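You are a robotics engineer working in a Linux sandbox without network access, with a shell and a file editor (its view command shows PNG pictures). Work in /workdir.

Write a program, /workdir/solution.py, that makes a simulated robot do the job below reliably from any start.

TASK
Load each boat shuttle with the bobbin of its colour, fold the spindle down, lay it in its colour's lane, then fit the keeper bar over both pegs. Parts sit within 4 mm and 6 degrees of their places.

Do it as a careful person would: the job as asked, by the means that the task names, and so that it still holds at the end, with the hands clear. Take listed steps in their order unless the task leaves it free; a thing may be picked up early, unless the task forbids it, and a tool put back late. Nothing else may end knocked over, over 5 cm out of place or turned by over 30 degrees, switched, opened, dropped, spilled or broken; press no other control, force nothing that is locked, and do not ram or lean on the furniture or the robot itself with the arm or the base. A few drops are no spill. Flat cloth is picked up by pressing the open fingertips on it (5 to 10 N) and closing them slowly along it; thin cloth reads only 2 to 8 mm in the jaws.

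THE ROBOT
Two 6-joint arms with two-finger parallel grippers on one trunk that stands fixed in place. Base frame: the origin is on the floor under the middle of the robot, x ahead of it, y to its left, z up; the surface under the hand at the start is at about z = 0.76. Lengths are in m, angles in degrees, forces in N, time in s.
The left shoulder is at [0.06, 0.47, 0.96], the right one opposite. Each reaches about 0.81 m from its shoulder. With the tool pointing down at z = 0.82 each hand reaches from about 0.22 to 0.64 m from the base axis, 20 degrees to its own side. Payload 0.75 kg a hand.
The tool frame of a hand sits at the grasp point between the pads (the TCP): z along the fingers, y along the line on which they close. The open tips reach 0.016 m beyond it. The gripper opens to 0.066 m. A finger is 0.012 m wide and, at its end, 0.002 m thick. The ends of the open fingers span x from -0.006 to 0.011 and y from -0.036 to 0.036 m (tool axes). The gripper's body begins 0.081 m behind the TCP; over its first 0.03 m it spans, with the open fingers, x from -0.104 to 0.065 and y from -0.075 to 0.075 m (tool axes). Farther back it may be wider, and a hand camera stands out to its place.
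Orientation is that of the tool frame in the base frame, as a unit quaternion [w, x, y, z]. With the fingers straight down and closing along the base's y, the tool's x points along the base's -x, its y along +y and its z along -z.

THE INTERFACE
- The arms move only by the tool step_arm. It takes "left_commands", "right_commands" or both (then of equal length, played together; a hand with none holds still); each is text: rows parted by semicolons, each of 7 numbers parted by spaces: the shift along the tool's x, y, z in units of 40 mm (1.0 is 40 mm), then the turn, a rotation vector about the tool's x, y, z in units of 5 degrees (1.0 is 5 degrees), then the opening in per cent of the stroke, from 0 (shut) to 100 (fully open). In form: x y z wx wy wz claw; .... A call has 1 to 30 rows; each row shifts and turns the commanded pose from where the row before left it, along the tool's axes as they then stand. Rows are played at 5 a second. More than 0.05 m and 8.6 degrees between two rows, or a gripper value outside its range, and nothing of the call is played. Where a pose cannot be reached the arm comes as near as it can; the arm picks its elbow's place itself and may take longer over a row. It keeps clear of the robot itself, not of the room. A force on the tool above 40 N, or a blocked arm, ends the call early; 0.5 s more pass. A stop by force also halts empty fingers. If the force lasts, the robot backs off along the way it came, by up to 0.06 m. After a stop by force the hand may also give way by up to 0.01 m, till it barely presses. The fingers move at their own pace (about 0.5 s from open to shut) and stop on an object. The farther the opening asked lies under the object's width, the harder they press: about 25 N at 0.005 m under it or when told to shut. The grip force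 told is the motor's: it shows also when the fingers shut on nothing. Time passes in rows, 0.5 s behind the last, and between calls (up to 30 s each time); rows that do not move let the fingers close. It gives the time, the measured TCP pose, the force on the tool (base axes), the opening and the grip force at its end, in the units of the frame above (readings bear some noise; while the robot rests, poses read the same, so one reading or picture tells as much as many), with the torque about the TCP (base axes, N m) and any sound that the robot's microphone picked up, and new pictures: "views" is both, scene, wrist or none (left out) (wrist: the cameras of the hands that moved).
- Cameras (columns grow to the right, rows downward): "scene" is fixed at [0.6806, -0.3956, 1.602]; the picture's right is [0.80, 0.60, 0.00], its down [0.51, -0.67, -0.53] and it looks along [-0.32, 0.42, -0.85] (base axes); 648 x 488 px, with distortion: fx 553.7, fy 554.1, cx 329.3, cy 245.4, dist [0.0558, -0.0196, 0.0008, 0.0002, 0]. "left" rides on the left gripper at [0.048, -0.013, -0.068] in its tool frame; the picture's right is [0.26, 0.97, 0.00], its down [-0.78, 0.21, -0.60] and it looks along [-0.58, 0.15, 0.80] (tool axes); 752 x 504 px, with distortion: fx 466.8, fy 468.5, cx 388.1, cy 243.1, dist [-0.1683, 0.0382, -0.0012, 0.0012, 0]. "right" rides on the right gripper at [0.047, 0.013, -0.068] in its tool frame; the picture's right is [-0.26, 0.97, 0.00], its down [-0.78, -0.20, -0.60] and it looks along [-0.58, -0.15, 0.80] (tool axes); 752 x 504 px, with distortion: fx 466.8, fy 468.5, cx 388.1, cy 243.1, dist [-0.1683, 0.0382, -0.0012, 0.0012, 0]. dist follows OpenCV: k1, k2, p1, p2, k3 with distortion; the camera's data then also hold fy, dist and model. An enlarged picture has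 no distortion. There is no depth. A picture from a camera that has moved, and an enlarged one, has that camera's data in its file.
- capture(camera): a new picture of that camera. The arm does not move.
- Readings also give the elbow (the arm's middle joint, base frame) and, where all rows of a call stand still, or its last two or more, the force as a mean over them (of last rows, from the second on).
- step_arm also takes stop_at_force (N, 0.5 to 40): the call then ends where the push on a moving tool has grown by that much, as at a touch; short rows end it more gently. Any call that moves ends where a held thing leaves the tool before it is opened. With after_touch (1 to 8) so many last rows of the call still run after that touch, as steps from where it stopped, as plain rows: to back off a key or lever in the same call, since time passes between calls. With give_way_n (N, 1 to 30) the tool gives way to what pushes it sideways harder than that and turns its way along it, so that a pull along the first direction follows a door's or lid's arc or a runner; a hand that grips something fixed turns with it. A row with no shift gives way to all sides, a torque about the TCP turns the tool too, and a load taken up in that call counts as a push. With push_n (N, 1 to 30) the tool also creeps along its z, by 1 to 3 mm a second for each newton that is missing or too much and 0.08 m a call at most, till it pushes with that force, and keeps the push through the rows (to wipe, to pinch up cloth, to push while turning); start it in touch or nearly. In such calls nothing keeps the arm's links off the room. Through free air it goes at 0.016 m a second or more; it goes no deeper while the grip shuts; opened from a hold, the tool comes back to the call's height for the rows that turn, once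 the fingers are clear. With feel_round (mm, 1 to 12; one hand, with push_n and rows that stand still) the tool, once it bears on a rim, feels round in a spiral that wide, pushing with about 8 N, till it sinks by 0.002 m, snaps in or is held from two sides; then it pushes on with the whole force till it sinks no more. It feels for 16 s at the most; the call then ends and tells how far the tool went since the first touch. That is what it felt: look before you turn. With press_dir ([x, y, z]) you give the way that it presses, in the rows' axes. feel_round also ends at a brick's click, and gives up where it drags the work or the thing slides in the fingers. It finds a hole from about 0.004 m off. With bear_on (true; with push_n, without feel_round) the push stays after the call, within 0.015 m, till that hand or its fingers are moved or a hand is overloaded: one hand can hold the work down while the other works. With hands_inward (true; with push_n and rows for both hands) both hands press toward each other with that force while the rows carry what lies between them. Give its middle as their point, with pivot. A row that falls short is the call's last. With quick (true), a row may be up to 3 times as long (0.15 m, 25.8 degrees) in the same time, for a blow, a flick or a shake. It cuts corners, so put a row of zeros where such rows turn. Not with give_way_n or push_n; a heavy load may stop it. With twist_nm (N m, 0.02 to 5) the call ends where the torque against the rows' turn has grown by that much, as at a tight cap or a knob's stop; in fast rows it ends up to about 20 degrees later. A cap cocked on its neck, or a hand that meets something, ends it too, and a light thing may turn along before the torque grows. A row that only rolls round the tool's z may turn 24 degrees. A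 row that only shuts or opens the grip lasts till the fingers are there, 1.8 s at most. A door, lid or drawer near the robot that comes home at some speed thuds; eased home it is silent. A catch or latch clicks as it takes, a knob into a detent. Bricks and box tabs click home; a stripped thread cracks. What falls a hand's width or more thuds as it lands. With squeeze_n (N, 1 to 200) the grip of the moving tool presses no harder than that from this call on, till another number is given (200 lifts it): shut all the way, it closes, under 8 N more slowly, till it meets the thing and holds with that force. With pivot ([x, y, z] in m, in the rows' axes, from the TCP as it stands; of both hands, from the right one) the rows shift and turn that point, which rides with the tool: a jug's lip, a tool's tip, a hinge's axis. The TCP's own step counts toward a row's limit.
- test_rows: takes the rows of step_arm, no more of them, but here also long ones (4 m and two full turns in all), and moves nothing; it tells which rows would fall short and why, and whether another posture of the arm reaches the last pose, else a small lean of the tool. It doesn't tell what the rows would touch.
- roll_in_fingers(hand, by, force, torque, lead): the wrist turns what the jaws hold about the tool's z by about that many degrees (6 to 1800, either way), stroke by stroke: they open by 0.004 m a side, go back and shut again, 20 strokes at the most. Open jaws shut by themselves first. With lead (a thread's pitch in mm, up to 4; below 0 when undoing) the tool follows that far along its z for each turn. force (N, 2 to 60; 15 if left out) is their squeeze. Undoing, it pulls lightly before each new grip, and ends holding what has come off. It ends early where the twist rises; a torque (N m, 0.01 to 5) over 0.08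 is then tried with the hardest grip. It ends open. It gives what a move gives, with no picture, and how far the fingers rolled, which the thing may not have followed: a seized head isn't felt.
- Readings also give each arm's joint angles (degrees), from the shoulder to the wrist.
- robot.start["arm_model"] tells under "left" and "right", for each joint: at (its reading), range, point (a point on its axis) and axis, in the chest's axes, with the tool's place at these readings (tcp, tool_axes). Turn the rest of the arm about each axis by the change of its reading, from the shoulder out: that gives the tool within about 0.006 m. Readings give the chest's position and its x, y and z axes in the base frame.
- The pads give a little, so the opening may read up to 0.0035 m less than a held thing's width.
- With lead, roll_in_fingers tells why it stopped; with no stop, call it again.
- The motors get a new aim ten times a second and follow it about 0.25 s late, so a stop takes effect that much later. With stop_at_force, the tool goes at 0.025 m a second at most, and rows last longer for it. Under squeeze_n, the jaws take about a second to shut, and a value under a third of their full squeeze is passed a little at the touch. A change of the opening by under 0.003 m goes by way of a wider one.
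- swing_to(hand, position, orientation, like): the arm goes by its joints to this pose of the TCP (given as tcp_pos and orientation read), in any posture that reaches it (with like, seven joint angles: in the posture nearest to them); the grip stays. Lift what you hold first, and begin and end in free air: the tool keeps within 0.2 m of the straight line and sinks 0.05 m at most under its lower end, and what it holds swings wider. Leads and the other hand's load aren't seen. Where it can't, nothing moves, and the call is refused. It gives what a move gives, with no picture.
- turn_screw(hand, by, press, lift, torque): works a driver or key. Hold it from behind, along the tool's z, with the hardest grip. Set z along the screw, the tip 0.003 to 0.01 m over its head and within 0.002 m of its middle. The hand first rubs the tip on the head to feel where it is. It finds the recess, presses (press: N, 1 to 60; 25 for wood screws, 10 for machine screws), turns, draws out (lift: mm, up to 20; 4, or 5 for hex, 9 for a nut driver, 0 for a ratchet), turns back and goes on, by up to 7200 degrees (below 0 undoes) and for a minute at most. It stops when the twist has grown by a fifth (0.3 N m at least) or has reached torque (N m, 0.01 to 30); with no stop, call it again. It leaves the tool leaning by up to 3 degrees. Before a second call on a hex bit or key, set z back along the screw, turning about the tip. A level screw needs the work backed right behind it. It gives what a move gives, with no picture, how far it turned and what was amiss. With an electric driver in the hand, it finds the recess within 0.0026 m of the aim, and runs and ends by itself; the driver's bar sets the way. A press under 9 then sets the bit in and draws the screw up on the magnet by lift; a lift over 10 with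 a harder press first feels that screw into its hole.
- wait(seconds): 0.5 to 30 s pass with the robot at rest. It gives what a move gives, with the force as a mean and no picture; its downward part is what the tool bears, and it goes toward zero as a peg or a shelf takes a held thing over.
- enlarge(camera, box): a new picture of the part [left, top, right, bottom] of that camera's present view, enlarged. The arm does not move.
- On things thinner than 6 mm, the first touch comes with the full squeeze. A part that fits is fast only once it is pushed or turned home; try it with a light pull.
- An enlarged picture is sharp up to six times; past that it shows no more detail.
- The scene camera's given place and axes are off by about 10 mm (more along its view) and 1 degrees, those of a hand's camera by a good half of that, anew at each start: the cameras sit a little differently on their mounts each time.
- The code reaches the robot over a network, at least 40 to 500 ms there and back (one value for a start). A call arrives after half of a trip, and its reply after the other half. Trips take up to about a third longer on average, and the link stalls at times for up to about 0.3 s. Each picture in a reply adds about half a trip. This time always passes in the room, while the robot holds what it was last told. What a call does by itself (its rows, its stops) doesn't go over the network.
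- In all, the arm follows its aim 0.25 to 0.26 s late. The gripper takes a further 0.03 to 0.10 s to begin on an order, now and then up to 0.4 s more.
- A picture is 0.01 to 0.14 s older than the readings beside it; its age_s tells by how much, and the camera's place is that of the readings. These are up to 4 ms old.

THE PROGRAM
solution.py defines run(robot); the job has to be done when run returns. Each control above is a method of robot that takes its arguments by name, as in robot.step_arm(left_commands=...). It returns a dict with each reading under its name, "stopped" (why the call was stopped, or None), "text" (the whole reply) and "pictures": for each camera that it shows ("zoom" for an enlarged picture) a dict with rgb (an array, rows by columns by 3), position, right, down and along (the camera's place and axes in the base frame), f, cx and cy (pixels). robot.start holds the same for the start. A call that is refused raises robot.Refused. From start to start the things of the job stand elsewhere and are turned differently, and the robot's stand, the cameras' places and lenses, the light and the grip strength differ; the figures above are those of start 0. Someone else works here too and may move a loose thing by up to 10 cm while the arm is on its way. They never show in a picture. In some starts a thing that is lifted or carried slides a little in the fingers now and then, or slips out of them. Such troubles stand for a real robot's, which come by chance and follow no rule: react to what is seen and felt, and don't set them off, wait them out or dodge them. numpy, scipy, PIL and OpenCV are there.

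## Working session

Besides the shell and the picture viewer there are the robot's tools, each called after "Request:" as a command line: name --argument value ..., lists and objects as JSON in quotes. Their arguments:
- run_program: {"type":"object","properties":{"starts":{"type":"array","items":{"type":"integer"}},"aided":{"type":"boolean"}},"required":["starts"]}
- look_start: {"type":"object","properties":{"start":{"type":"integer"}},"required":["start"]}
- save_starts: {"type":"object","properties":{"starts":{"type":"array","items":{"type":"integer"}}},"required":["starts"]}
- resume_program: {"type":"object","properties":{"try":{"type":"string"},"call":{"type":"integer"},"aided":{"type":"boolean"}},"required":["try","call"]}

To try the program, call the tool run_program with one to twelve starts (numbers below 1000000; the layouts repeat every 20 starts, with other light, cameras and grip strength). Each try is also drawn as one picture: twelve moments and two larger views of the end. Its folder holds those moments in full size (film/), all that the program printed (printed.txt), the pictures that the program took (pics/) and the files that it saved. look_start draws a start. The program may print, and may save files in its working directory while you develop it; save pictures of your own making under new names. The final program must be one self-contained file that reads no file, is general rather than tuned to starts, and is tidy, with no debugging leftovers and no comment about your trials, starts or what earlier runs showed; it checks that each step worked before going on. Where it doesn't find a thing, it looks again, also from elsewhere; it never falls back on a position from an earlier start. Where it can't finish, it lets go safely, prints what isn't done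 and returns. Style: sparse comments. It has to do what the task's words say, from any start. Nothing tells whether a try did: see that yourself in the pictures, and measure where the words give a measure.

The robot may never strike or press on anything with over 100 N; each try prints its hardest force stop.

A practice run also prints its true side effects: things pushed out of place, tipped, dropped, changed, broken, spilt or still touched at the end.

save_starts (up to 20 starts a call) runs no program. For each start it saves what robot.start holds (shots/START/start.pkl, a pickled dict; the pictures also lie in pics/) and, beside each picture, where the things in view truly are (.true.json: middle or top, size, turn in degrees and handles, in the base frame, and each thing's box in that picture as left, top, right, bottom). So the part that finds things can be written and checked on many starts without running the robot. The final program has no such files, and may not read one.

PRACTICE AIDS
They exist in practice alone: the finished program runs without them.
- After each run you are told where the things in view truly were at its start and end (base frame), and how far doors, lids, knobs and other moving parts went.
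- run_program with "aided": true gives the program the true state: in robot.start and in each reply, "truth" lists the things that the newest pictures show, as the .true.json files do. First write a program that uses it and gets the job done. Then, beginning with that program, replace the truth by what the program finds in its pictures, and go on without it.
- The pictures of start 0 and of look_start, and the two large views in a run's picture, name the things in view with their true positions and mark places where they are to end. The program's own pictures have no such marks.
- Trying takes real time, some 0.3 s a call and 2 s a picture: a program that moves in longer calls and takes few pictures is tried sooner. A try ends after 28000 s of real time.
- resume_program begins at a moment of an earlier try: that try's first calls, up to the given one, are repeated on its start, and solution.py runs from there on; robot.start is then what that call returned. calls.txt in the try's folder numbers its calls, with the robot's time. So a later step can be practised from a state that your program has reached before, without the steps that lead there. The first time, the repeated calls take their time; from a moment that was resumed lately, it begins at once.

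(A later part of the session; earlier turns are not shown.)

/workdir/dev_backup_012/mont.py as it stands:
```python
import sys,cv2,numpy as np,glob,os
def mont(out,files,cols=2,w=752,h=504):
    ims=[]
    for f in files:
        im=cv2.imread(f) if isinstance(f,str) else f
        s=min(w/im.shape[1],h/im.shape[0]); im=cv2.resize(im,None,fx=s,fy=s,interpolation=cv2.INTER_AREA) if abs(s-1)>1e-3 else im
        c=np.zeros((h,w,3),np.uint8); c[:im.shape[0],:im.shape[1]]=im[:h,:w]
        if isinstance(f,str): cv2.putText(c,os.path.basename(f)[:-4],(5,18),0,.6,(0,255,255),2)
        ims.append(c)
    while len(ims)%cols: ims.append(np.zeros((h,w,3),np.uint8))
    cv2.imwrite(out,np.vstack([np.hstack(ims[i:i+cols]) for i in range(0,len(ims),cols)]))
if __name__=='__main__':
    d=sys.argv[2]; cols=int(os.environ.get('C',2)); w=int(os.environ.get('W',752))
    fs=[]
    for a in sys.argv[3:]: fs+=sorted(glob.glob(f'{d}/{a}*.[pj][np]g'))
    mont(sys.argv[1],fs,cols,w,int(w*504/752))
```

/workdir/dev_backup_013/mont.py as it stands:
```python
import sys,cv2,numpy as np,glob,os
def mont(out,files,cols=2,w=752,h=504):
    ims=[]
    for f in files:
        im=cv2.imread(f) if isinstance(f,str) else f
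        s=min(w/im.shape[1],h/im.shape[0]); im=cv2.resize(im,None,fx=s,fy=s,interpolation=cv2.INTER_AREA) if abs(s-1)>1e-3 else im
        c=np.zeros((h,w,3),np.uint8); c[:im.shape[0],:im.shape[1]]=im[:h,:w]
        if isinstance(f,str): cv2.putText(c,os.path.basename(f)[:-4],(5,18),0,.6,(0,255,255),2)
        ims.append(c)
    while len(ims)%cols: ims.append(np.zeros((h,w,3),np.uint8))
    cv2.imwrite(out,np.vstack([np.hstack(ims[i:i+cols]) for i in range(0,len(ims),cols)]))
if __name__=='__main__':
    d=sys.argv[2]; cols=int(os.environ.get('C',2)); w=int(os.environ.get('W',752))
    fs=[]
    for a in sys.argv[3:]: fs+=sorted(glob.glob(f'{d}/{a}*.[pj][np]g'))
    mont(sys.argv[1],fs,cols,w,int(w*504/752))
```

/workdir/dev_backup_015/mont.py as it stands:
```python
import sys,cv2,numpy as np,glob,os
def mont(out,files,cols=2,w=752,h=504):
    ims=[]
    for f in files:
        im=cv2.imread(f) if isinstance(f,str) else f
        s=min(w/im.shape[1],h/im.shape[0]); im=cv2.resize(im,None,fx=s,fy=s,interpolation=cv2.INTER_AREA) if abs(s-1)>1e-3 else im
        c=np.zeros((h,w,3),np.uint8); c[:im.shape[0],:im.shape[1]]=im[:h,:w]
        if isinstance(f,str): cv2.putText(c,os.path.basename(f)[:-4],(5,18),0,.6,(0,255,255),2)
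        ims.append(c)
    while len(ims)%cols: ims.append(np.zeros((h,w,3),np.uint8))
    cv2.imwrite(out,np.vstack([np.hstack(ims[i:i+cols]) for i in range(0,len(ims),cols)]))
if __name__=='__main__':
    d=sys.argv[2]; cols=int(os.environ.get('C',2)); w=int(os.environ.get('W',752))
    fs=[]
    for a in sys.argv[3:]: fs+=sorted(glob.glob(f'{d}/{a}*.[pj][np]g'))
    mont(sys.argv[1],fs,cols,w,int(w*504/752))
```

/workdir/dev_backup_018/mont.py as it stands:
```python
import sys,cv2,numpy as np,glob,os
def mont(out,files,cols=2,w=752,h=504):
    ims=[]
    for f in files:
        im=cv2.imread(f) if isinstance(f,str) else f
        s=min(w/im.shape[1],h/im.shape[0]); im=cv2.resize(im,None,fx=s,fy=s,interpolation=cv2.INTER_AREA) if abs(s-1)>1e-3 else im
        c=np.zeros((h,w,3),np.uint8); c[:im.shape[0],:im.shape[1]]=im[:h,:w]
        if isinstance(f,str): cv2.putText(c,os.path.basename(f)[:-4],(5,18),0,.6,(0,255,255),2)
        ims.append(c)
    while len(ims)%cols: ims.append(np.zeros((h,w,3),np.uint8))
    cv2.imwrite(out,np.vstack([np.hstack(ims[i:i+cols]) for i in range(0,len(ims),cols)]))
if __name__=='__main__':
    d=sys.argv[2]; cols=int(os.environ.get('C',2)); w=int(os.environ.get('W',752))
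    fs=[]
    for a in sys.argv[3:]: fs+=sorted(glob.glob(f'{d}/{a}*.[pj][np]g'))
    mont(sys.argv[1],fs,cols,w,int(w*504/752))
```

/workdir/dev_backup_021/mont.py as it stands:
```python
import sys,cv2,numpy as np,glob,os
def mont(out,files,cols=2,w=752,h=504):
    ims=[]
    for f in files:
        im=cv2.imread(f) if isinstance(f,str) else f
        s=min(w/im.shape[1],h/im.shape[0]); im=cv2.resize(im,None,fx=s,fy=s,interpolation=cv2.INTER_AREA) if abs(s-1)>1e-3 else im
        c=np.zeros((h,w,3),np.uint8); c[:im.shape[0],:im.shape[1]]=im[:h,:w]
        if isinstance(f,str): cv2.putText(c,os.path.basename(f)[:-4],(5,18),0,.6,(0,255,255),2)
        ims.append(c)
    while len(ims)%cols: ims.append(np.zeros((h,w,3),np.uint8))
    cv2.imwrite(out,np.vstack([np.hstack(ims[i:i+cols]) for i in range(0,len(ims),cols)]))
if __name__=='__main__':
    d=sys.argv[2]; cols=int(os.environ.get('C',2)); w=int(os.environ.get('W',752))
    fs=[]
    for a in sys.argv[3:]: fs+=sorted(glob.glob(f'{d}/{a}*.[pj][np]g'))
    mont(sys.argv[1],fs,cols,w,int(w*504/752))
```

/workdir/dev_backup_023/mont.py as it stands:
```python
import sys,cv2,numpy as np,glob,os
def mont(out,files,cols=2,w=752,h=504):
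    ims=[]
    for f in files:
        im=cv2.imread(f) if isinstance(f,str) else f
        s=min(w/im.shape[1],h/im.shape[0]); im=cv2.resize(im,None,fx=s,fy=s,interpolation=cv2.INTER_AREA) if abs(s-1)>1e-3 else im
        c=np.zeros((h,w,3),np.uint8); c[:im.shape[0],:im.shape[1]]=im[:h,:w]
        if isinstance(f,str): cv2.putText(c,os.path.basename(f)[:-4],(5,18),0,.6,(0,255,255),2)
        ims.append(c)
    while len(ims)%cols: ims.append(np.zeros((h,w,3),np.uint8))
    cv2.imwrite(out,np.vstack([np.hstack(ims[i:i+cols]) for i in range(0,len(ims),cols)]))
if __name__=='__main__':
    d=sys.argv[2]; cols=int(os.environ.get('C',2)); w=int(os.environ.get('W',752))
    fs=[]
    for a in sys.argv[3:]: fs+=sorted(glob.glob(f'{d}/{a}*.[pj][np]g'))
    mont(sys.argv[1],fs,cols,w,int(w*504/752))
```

```bash
cd /workdir && sed -n '/^3[45][0-9] /,/^40[3] /p' runs/027_start118/log.txt | cut -c1-200 | head -90; ls runs/027_start118/ov | sed -n '1,400p' | tr '\n' ' ' | cut -c1-3000
```

```text
340   682   pic scene  MISS:yesh
341   682 OVERTURNED yellow shuttle 1
341   682   pic scene yesh[60/78 x22NEW!139!101!51 11.0mm 7.4d]
341   682 turn_up yellow shuttle
343   695   pic left  hid:yesh
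346   710 OVERTURNED yellow shuttle 2
346   710   pic left yesh[48/78 x29NEW!47!40 11.4mm 4.1d]
347   710 OVERTURNED yellow shuttle 2
347   710   pic scene yesh[46/75 x40NEW!165!128!78 18.1mm 7.6d]
347   710 pick left yellow shuttle rack
349   730   pic scene yesh[48/74 x1 1.6mm 0.2d]
350   735   pic left  hid:yesh
352   738   pic left  MISS:yesh
355   745   settle 3 [-0.54 -0.68  0.12]
356   746   grip (0,) -> 0.2 16.6 tilt 7 q [  6.  17. 118.  11.  40.  29.]
357   748   grip (48,) -> 48.6 0.0 tilt 7 q [  6.  17. 118.  11.  40.  29.]
357   748 SETBACK pick the fingers missed the yellow shuttle
357   748 recover
360   752   pic scene ra[218/243 x3 0.4mm 0.1d] push[126/126 x3 0.5mm 0.5d] pubo[59/70 x20 3.0mm 1.3d] ba[126/136 x1 0.4mm 0.0d] MISS:yesh MISS:tesh MISS:yebo MISS:tebo
360   752 turn_up yellow shuttle
361   752   pic scene  MISS:yesh
362   752 OVERTURNED yellow shuttle 1
362   752   pic scene yesh[103/126 x15NEW 10.5mm 1.8d]
362   752 pick left yellow shuttle rack
363   752   pic scene ra[233/240 x12 1.2mm 0.1d]
365   770   pic scene ra[218/243 x3 0.4mm 0.2d]
366   774   pic left ra[153/175 x19!125 20.0mm 2.0d]W
368   778   pic scene ra[218/243 x0 0.6mm 0.1d]
369   782   pic left ra[180/235 x6 3.3mm 0.5d]
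371   788   pic scene ra[217/243 x0 0.5mm 0.1d]
372   792   pic left ra[177/201 x6 1.2mm 0.3d]
374   797   pic scene yebo[29/37 x2!596 8.1mm 1.0d]
375   800   pic left  hid:yebo
377   803   pic scene yebo[29/37 x3 0.9mm 0.7d]
378   806   pic left yebo[28/30 x19 2.6mm 0.9d]
380   813   pic scene yebo[30/37 x1 0.3mm 0.3d]
381   816   pic left  hid:yebo
383   824 OVERTURNED yellow shuttle 2
383   824   pic scene yesh[74/76 x12NEW 6.7mm 1.3d]
384   830   pic left  hid:yesh
384   830 SETBACK pick the left hand finds no grasp on the yellow shuttle
384   830 recover
387   835   pic scene ra[217/242 x1 0.3mm 0.1d] yesh[76/76 x2 1.1mm 0.1d] push[126/126 x0 0.3mm 0.5d] pubo[49/61 x1 0.1mm 0.2d] ba[125/136 x0 0.2mm 0.0d] MISS:tesh hid:yebo MISS:tebo
387   835 turn_up yellow shuttle
388   835   pic scene yesh[72/76 x1 1.9mm 0.2d]
388   835 pick left yellow shuttle rack
390   846   pic scene yesh[69/72 x1 1.8mm 0.1d]
391   848   pic left yesh[35/36 x3 0.9mm 0.1d]
393   850   pic left yesh[40/40 x1 0.5mm 0.1d]
393   850   settle 0 [0.7  0.37 0.27]
394   852   grip (0,) -> 35.4 21.1 tilt 1 q [ 17.  23. 114.   1.  43.  47.]
396   854   pic left yesh[36/36 x0 0.5mm 0.6d]
396   854 set_down left yellow shuttle
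399   869   pic scene yesh[63/70 x3 0.5mm 0.8d]
400   870   pic left yesh[32/36 x1!36 2.7mm 1.9d]
402   874 STOPPED stopped in row 6 (left hand): the force on the tool passed its limit at 41 N (the readings are from after the stop); the commanded pose is now the measured one
402   874 SETBACK set_down the left arm stopped: stopped in row 6 (left hand): the force on the tool passed its limit at 41 N (the readings are from after the stop); the commanded pose is now the meas
402   874 recover
406   890   pic scene ra[220/242 x1 0.2mm 0.1d] yesh[53/61 x3!403 4.4mm 7.2d] push[126/126 x1 0.3mm 0.5d] pubo[49/61 x1 0.2mm 0.2d] ba[125/136 x0 0.2mm 0.0d] MISS:tesh hid:yebo MISS:tebo
406   890 set_down left yellow shuttle
408   897   pic scene yesh[47/58 x2!104 1.8mm 3.0d]
409   898   pic left yesh[32/32 x6 0.4mm 1.5d]
410   900 STOPPED stopped in row 4 (left hand): the force on the tool passed its limit at 46 N (the readings are from after the stop); the commanded pose is now the measured one
410   900 SETBACK set_down the left arm stopped: stopped in row 4 (left hand): the force on the tool passed its limit at 46 N (the readings are from after the stop); the commanded pose is now the meas
410   900 set_down left yellow shuttle
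412   903   pic scene  MISS:yesh
413   904   pic left  MISS:yesh
414   906 STOPPED stopped in row 3 (left hand): the force on the tool passed its limit at 42 N (the readings are from after the stop); the commanded pose is now the measured one
414   906 SETBACK set_down the left arm stopped: stopped in row 3 (left hand): the force on the tool passed its limit at 42 N (the readings are from after the stop); the commanded pose is now the meas
414   906 set_down left yellow shuttle
416   908   pic scene  MISS:yesh
417   910   pic left yesh[30/33 x25!467 6.3mm 5.1d]
418   912 STOPPED stopped in row 7 (left hand): the force on the tool passed its limit at 52 N (the readings are from after the stop); the commanded pose is now the measured one
418   912 SETBACK set_down the left arm stopped: stopped in row 7 (left hand): the force on the tool passed its limit at 52 N (the readings are from after the stop); the commanded pose is now the meas
418   912 survey
420   916   pic scene ra[218/242 x1 0.2mm 0.1d] push[126/126 x1 0.3mm 0.5d] pubo[49/61 x1 0.1mm 0.2d] ba[126/136 x0 0.2mm 0.0d] MISS:yesh MISS:tesh hid:yebo MISS:tebo
421   916   pic scene ra[224/241 x10 0.9mm 0.1d] push[125/126 x7 0.6mm 0.5d] MISS:yesh MISS:tesh
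422   916   pic scene ra[224/241 x4 0.7mm 0.1d] pubo[47/59 x3 0.3mm 0.1d] ba[126/136 x3 0.5mm 0.0d] hid:yebo MISS:tebo
423   916   pic scene  MISS:yesh hid:yebo
424   916   pic scene  MISS:tesh MISS:tebo
425   916   pic scene  MISS:yesh hid:yebo
426   916   pic scene  MISS:tesh MISS:tebo
427   916   pic scene  MISS:yesh MISS:tesh hid:yebo MISS:tebo
428   916   pic scene  MISS:yesh
429   916   pic scene  MISS:tesh
430   916   pic scene  hid:yebo
431   916   pic scene  MISS:tebo
433   936   pic left yesh[31/35 x2 0.8mm 0.7d] MISS:tesh hid:yebo MISS:tebo
435   944   pic left  MISS:tesh hid:yebo MISS:tebo
437   948   pic left  MISS:tesh hid:yebo MISS:tebo
003_scene.jpg 004_scene.jpg 005_scene.jpg 006_scene.jpg 008_scene.jpg 009_right.jpg 011_scene.jpg 012_right.jpg 014_scene.jpg 015_right.jpg 017_scene.jpg 018_right.jpg 020_scene.jpg 021_right.jpg 022_scene.jpg 025_scene.jpg 026_left.jpg 028_scene.jpg 029_left.jpg 031_scene.jpg 032_left.jpg 034_scene.jpg 035_left.jpg 037_scene.jpg 038_left.jpg 040_scene.jpg 041_left.jpg 042_scene.jpg 043_scene.jpg 044_scene.jpg 046_scene.jpg 047_left.jpg 049_left.jpg 052_left.jpg 055_scene.jpg 056_left.jpg 058_scene.jpg 059_left.jpg 064_scene.jpg 067_scene.jpg 068_scene.jpg 069_scene.jpg 071_scene.jpg 072_left.jpg 075_scene.jpg 077_scene.jpg 080_scene.jpg 081_scene.jpg 082_scene.jpg 083_scene.jpg 085_scene.jpg 086_left.jpg 088_left.jpg 094_left.jpg 096_scene.jpg 097_left.jpg 099_scene.jpg 100_left.jpg 107_scene.jpg 110_scene.jpg 111_scene.jpg 112_scene.jpg 114_scene.jpg 115_left.jpg 119_scene.jpg 121_scene.jpg 124_scene.jpg 125_scene.jpg 126_scene.jpg 127_scene.jpg 129_scene.jpg 130_left.jpg 132_left.jpg 138_left.jpg 141_scene.jpg 142_left.jpg 144_scene.jpg 145_left.jpg 151_scene.jpg 154_scene.jpg 155_scene.jpg 156_scene.jpg 158_scene.jpg 159_left.jpg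 163_scene.jpg 165_scene.jpg 168_scene.jpg 169_scene.jpg 171_scene.jpg 172_left.jpg 174_left.jpg 180_left.jpg 182_scene.jpg 183_left.jpg 185_scene.jpg 186_left.jpg 194_scene.jpg 197_left.jpg 198_scene.jpg 199_scene.jpg 200_scene.jpg 202_scene.jpg 203_left.jpg 205_left.jpg 211_left.jpg 213_scene.jpg 214_left.jpg 216_scene.jpg 217_left.jpg 223_scene.jpg 226_left.jpg 227_scene.jpg 228_scene.jpg 229_scene.jpg 231_scene.jpg 232_left.jpg 234_left.jpg 237_left.jpg 241_scene.jpg 242_left.jpg 245_scene.jpg 246_scene.jpg 247_scene.jpg 248_scene.jpg 249_scene.jpg 251_left.jpg 253_left.jpg 255_scene.jpg 256_scene.jpg 257_scene.jpg 258_scene.jpg 259_scene.jpg 260_scene.jpg 261_scene.jpg 262_scene.jpg 263_scene.jpg 265_scene.jpg 266_left.jpg 268_left.jpg 273_left.jpg 277_scene.jpg 278_left.jpg 286_scene.jpg 287_scene.jpg 289_left.jpg 291_left.jpg 293_scene.jpg 294_scene.jpg 295_scene.jpg 296_scene.jpg 298_scene.jpg 299_left.jpg 301_left.jpg 305_left.jpg 307_scene.jpg 308_left.jpg 315_scene.jpg 316_scene.jpg 317_scene.jpg 319_scene.jpg 320_left.jpg 322_left.jpg 327_left.jpg 331_scene.jpg 332_left.jpg 340_scene.jpg 341_scene.jpg 343_left.jpg 346_left.jpg 347_scene.jpg 349_scene.jpg 350_left.jpg 352_left.jpg 360_scene.jpg 361_scene.jpg 362_scene.jpg 363_scene.jpg 365_scene.jpg 366_left.jpg 368_scene.jpg 369_left.jpg 371_scene.jpg 372_left.jpg 374_scene.jpg 375_left.jpg 377_scene.jpg 378_left.jpg 380_scene.jpg 381_left.jpg 383_scene.jpg 384_left.jpg 387_scene.jpg 388_scene.jpg 390_scene.jpg 391_left.jpg 393_left.jpg 396_left.jpg 399_scene.jpg 400_left.jpg 406_scene.jpg 408_scene.jpg 409_left.jpg 412_scene.jpg 413_left.jpg 416_scene.jpg 417_left.jpg 420_scene.jpg 421_scene.jpg 422_scene.jpg 423_scene.jpg 424_scene.jpg 425_scene.jpg 426_scene.jpg 427_scene.jpg 428_scene.jpg 429_scene.jpg 430_scene.jpg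 431_scene.jpg 433_left.jpg 435_left.
```

```bash
cd /workdir && cat dev/p5_world.py dev/p6_plan.py
```

```text
# ---------------------------------------------------------------- what is where

class World:
    def __init__(self, robot):
        self.robot, self.belief = robot, Belief()
        self.arms = [Arm(robot, self.belief, side) for side in ("left", "right")]
        pictures = robot.start["pictures"]
        self.scene_camera = Node(self.belief, doubt((8, 8, 16), 1), local=camera_pose(pictures["scene"]))
        self.overview = View(pictures["scene"], self.scene_camera, NOTHING)
        views = [self.overview, *(View(pictures[arm.side], arm.camera, NOTHING) for arm in self.arms)]
        self.casts, self.tans = {view.camera: view.cast() for view in views}, {view.camera: [0.35] for view in views}
        self.rack, self.bar = Rack(self.belief), Bar(self.belief)
        self.shuttles, self.spindles, self.bobbins = (
            {colour: kind(self.belief, colour) for colour in COLOURS} for kind in (Shuttle, Spindle, Bobbin))
        self.loose = [self.rack, *self.shuttles.values(), *self.bobbins.values(), self.bar]
        self.parts = self.loose + list(self.spindles.values())
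        self.fixtures, self.bench, self.upset = [], [], False

    def holder(self, part):
        return next((arm for arm in self.arms if part.rides_on(arm.tool)), None)

    def load_of(self, arm):
        return next((part for part in self.loose if part.parent is arm.tool), None)

    def is_seated(self, part):
        if not (part.found and self.rack.found) or self.holder(part):
            return False
        marks = lattice((-part.half, part.half), (-part.width / 2, part.width / 2), (0,)) * MM
        errors = [carry(inverse(self.rack.pose @ seat) @ part.pose, marks) - marks for seat in self.rack.seats(part)]
        return any((np.abs(error) / MM < part.leeway).all() for error in errors)

    def solids_but(self, part):
        """Of all that is known and does not ride on the part."""
        solids = [carry(p.pose, p.solids) for p in self.parts if p.found and not p.rides_on(part)]
        return np.concatenate([NOTHING, *solids, *self.fixtures])

    def arm_solids(self, camera):
        return np.concatenate([arm.blinds() if camera is arm.camera else arm.solids() for arm in self.arms])

    # ------------------------------------------------------------ changes of hold

    def clamp(self, part, arm):
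        """The pads centre the part and square it; it can still slide and turn between them."""
        local = inverse(arm.tool.pose) @ part.pose @ inverse(part.lying)
        across = unit(np.cross(local[:3, 2], np.cross(Y, local[:3, 2]))) if part.round else local[:3, 1] * np.sign(local[1, 1])
        local = spin(np.cross(across, Y)) @ local
        local[1, 3] = 0
        local = local @ part.lying
        part.losses = 0
        part.reset(arm.tool, local, seen_from(local, doubt((1.5, 0.3, 1.5), (0.5, 2.5, 0.5))))
        part.play = seen_from(local, doubt((4, 0.6, 4), (3, 7, 2)))

    def leave(self, part, base=None):
        part.attach(base, part.free_play / 4)
        part.play = part.free_play

    def thread(self, part, base, seat):
        """The part has slid home over the rods of base."""
        part.play = part.threaded_play
        part.reset(base, seat, part.play)

    def discover(self, part, pose):
        """Starts a part afresh: flat on the table, or loosely placed if other things lie under it."""
        rest = min(part.rests, key=lambda rest: abs(abs(rest[2, 2]) - abs(pose[2, 2])) + abs(TABLE + rest[2, 3] - pose[2, 3]))
        standing = rest[2, 2] > 0.5
        level = spin(Z * heading(pose[:3, 2 if part.round and not standing else 0])) @ rest
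        level[:3, 3] = *pose[:2, 3], TABLE + rest[2, 3]
        part.placed, part.play = True, part.free_play
        if part.round:
            part.reset(None, level, doubt((30, 30, 8 if part.losses else 3), (3, 3, 0)) if standing else doubt((8, 30, 30), (20, 6, 0)))
        elif part is not self.rack and room(carry(level, part.skin) * (1, 1, 0) + Z * (TABLE + 8 * MM), self.solids_but(part)) < -4 * MM:
            part.reset(None, level, seen_from(part.lying, doubt((30, 30, 15), (10, 6, 20))))
        else:
            level[2, 3] = TABLE + part.lying[2, 3]
            part.reset(None, level, seen_from(part.lying, doubt((30, 30, 1), (0.5, 0.5, 20))))
            part.play = seen_from(part.lying, doubt((6, 6, 0.5), (0.4, 0.4, 4)))
        if not self.upset:
            self.bench.append(carry(level, part.skin)[:, :2])
        if isinstance(part, Shuttle) and not self.spindles[part.colour].placed:
            spindle = self.spindles[part.colour]
            spindle.placed, spindle.parent = True, part
            spindle.set_angle(0, 0.3)

    # ------------------------------------------------------------ taking pictures

    def glance(self, arm, *wanted, witnessed=()):
        arm.play([arm.aim], views="wrist")
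        return self.study(arm.reply["pictures"][arm.side], arm.camera, wanted, witnessed)

    def scan(self, *wanted):
        return self.study(self.robot.capture(camera="scene")["pictures"]["scene"], self.scene_camera, wanted)

    def zoom(self, points, *wanted):
        """Enlarges the scene picture round the points."""
        pixels = self.overview.project(carry(inverse(self.scene_camera.pose), points))
        size = self.overview.size
        half = size / 2 * np.clip(((np.ptp(pixels, axis=0) + 30) / size).max(), 1 / 6, 1)
        middle = np.clip((pixels.min(0) + pixels.max(0)) / 2, half, size - half)
        box = [int(value) for value in (*(middle - half), *(middle + half))]
        return self.study(self.robot.enlarge(camera="scene", box=box)["pictures"]["zoom"], self.scene_camera, wanted)

    def inspect(self, *parts):
        return self.zoom(np.concatenate([carry(part.pose, part.skin) for part in parts]), *parts)

    # ------------------------------------------------------------ reading them

    def study(self, picture, camera, wanted, witnessed=()):
        """Updates all parts in the picture, hunts for those wanted, and gives the sightings by part.
        Witnessed are the sightings that the scene camera has just had."""
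        view, seen = View(picture, camera, self.arm_solids(camera), np.median(self.tans[camera]), self.casts[camera]), {}
        parts = [part for part in self.parts if part in self.loose or part in wanted]
        for part in sorted(parts, key=lambda part: part not in wanted and part is not self.rack):
            witness = witnessed[part] if part in witnessed and not self.holder(part) else None
            sighting = self.locate(view, part, part in wanted, witness is not None)
            if sighting and self.accept(camera, part, sighting, part in wanted, witness, seen):
                seen[part] = sighting
            if witness or part in seen:
                part.missed = False
        if self.rack in seen and not self.upset:
            self.tans[camera] += list(view.sample(view.hsv, carry(seen[self.rack].pose, self.rack.margins * MM))[:, 1])
        return seen

    def locate(self, view, part, wanted, vouched):
        others = [carry(p.pose, p.solids) for p in self.parts if p.found and p is not part]
        solids = carry(inverse(view.camera.pose), np.concatenate(others + [self.arm_solids(view.camera)]))
        best = self.track(view, part, solids) if part.found else None
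        if vouched:
            best = best or self.track(view, part, solids, doubt(9, 2))
        elif wanted and part.parent is None and (best.share < 0.8 if best else part.missed or not part.found):
            best = self.hunt(view, part, solids, best.score + 8 if best else 0) or best
        return best if best and best.hits >= (16 if wanted else 40) else None

    def surprises(self, sighting, part, camera):
        return self.belief.surprise(part, camera, sighting.pose, sighting.weight) > 30

    def accept(self, camera, part, sighting, wanted, witness, seen):
        """A surprise means that the part or its base has moved or, if the scene camera denies that, that the arm is ill calibrated."""
        for boost in (1, 4, 16):
            if not self.surprises(sighting, part, camera):
                break
            if witness and sighting.share < 0.8 or not wanted and (sighting.hits < 60 or camera is not self.scene_camera):
                return False
            for other in self.parts:
                if part.rides_on(other) and other not in seen:
                    other.loosen(other.play * boost)
            if witness:
                self.belief.observe(part, self.scene_camera, witness.pose, witness.weight)
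                next(arm for arm in self.arms if arm.camera is camera).distrust(boost)
        self.belief.observe(part, camera, sighting.pose, sighting.weight)
        return True

    def track(self, view, part, solids, more=0):
        """Looks near the expected place. A part that should show there and does not is marked as missed."""
        expected, spread = inverse(view.camera.pose) @ part.pose, self.belief.spread(part, view.camera) + more
        showing = len(view.outline(part, expected, solids)[0])
        if showing < 16:
            return None
        play, wide = spread + part.play / 2 + doubt(0.5, 0.2), 2 * spread + part.play
        best = self.best_fit(view, part, [(expected, 4)], play, solids)
        if best is None or best.share < 0.9:
            draws = expected @ twists(DICE.multivariate_normal(np.zeros(6), wide, 3000))
            guesses = [(part.without_spin(pose, expected), span) for pose in view.sift(part, draws, wide / 12, 2)
                       for span in {4, max(4, np.sqrt(wide.diagonal()[:3].max()) * 1.2 / MM)}]
            guesses += [(expected @ move, 4) for move in part.lookalikes()]
            other = self.best_fit(view, part, guesses, play, solids)
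            if best is None or other is not None and other.score > best.score + 4:
                best = other
        if best and (best.share < 0.75 or best.hits < part.edge_count / 5) and self.surprises(best, part, view.camera):
            best = None
        if best is None and showing > part.edge_count / 2:
            part.missed = True
        return best

    def hunt(self, view, part, solids, least):
        """Looks all over the picture for a fit that scores over least; close views also for a lost part that is overturned."""
        before, finds, spread = part.quarter, {}, doubt(15 if part is self.rack else 4, 2)
        for quarter in part.quarters if (part.losses or before) and view.is_close else (0,):
            part.quarter, likeness = quarter, 0.5 if quarter else 0.3
            guesses = []
            for rest in part.rests:
                propped = rest[2, 3] > part.rests[0][2, 3]
                steps = seen_from(rest, doubt((4, 4, 2), 2) if propped else doubt((4, 4, 0.5), (0.3, 0.3, 2)))
                guesses += view.sift(part, view.scatter(part, rest), steps, 4)
            best = self.best_fit(view, part, itertools.product([guess @ flip for guess in guesses for flip in part.flips], (4, 10)),
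                                 spread, solids, likeness)
            if best:
                best = self.best_fit(view, part, [(best.pose @ move, 4) for move in (*part.flips, *part.lookalikes())], spread, solids, likeness)
            if best and best.score > least and best.hits >= 0.35 * part.edge_count and best.holed == part.holed and not (
                    quarter and room(carry(view.camera.pose @ best.pose, part.skin), self.solids_but(part)) < -6 * MM):
                finds[quarter] = best
        part.quarter = max(finds, key=lambda quarter: finds[quarter].score, default=before)
        if not finds:
            return None
        self.discover(part, view.camera.pose @ finds[part.quarter].pose)
        expected = inverse(view.camera.pose) @ part.pose
        return view.fit(part, part.without_spin(finds[part.quarter].pose, expected), spread, solids)

    def best_fit(self, view, part, guesses, spread, solids, likeness=None):
        """Near the expected place, edges that fit well count even if the tints are off."""
        def is_good(sighting):
            if likeness is None and sighting.share > 0.85 and (sighting.hits > part.edge_count / 2 or self.holder(part)):
                return True
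            return sighting.share > part.least_share and view.likeness(part, sighting.pose[None], solids)[0] > (likeness or 0.05)

        sightings = [view.fit(part, guess, spread, solids, span) for guess, span in guesses]
        return max(filter(is_good, sightings), key=lambda sighting: sighting.score, default=None)


# ---------------------------------------------------------------- keeping clear

class Surroundings:
    """What an arm, with all that it holds, has to keep clear of. Distances are in mm."""

    def __init__(self, world, arm, spared=()):
        self.arm = arm
        parts = [p for p in world.parts if p.found and not any(p.rides_on(s) for s in (arm.tool, *spared))]
        others = [other.solids() for other in world.arms if other is not arm]
        self.solids = np.concatenate([carry(p.pose, p.solids) for p in parts] + others + world.fixtures)
        self.points = np.concatenate([carry(p.pose, p.skin) for p in parts] + [s.reshape(-1, 3) for s in others]
                                     + [skin(solids) for solids in world.fixtures])
        self.load = [carry(inverse(arm.tool.pose) @ p.pose, p.solids) for p in world.parts if p.rides_on(arm.tool)]

    def distances(self, solids):
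        corners = solids.reshape(-1, 3)
        near = ((self.points > corners.min(0) - 0.04) & (self.points < corners.max(0) + 0.04)).all(1)
        return min(room(self.points[near], solids), room(corners, self.solids), corners[:, 2].min() - TABLE) / MM

    def clearance(self, angles, opening=None):
        """For the fingers and for the rest of the arm."""
        solids = self.arm.solids(angles, opening)
        return self.distances(solids[:6]), min(self.distances(solids[6:]), (solids[6:, :, 2].min() - TABLE) / MM - 15)

    def least(self, angles):
        load = [self.distances(carry(self.arm.linkage.tool_at(angles), solids)) for solids in self.load]
        return min(*self.clearance(angles), *load)

    def route(self, goal):
        """The lowest clear way to the posture: up by the shoulder, across and down."""
        def tool(angles):
            return self.arm.linkage.tool_at(angles)

        def footprint(angles):
            return carry(tool(angles), lattice((-60, 60), (-20, 20), (0,)) * MM)[:, :2] / MM

        def needed(angles):
            """Only close to its ends may the way be as tight as they are."""
            return min(tight + 0.3 * max(0, length(footprint(angles) - marks).max() - 12) for marks, tight in ends)

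        start = self.arm.angles
        ends = [(footprint(angles), self.least(angles) - 2) for angles in (start, goal)]
        for margin, lift in itertools.product((20, 8), (0, 15, 30, 50, 75, 110, 150, 200, 260)):
            top = min(tool(start)[2, 3], tool(goal)[2, 3]) / MM + lift
            corners = [start, *(angles - max(0, top - tool(angles)[2, 3] / MM) / 8 * DEG * np.eye(6)[1] for angles in (start, goal)), goal]
            path = [start] + [angles for a, b in zip(corners, corners[1:])
                              for angles in np.linspace(a, b, int(np.abs(b - a).max() / (2 * DEG)) + 2)[1:]]
            if all(self.least(angles) >= min(margin, needed(angles)) for angles in DICE.permutation(path)):
                return path
        raise Setback(f"the {self.arm.side} arm finds no clear way")
```

```bash
cd /workdir && C=3 W=620 python3 dev/mont.py v/a.png runs/027_start118/ov 341 346 347 360 362 383 391 399 406
```

```text
(no output)
```

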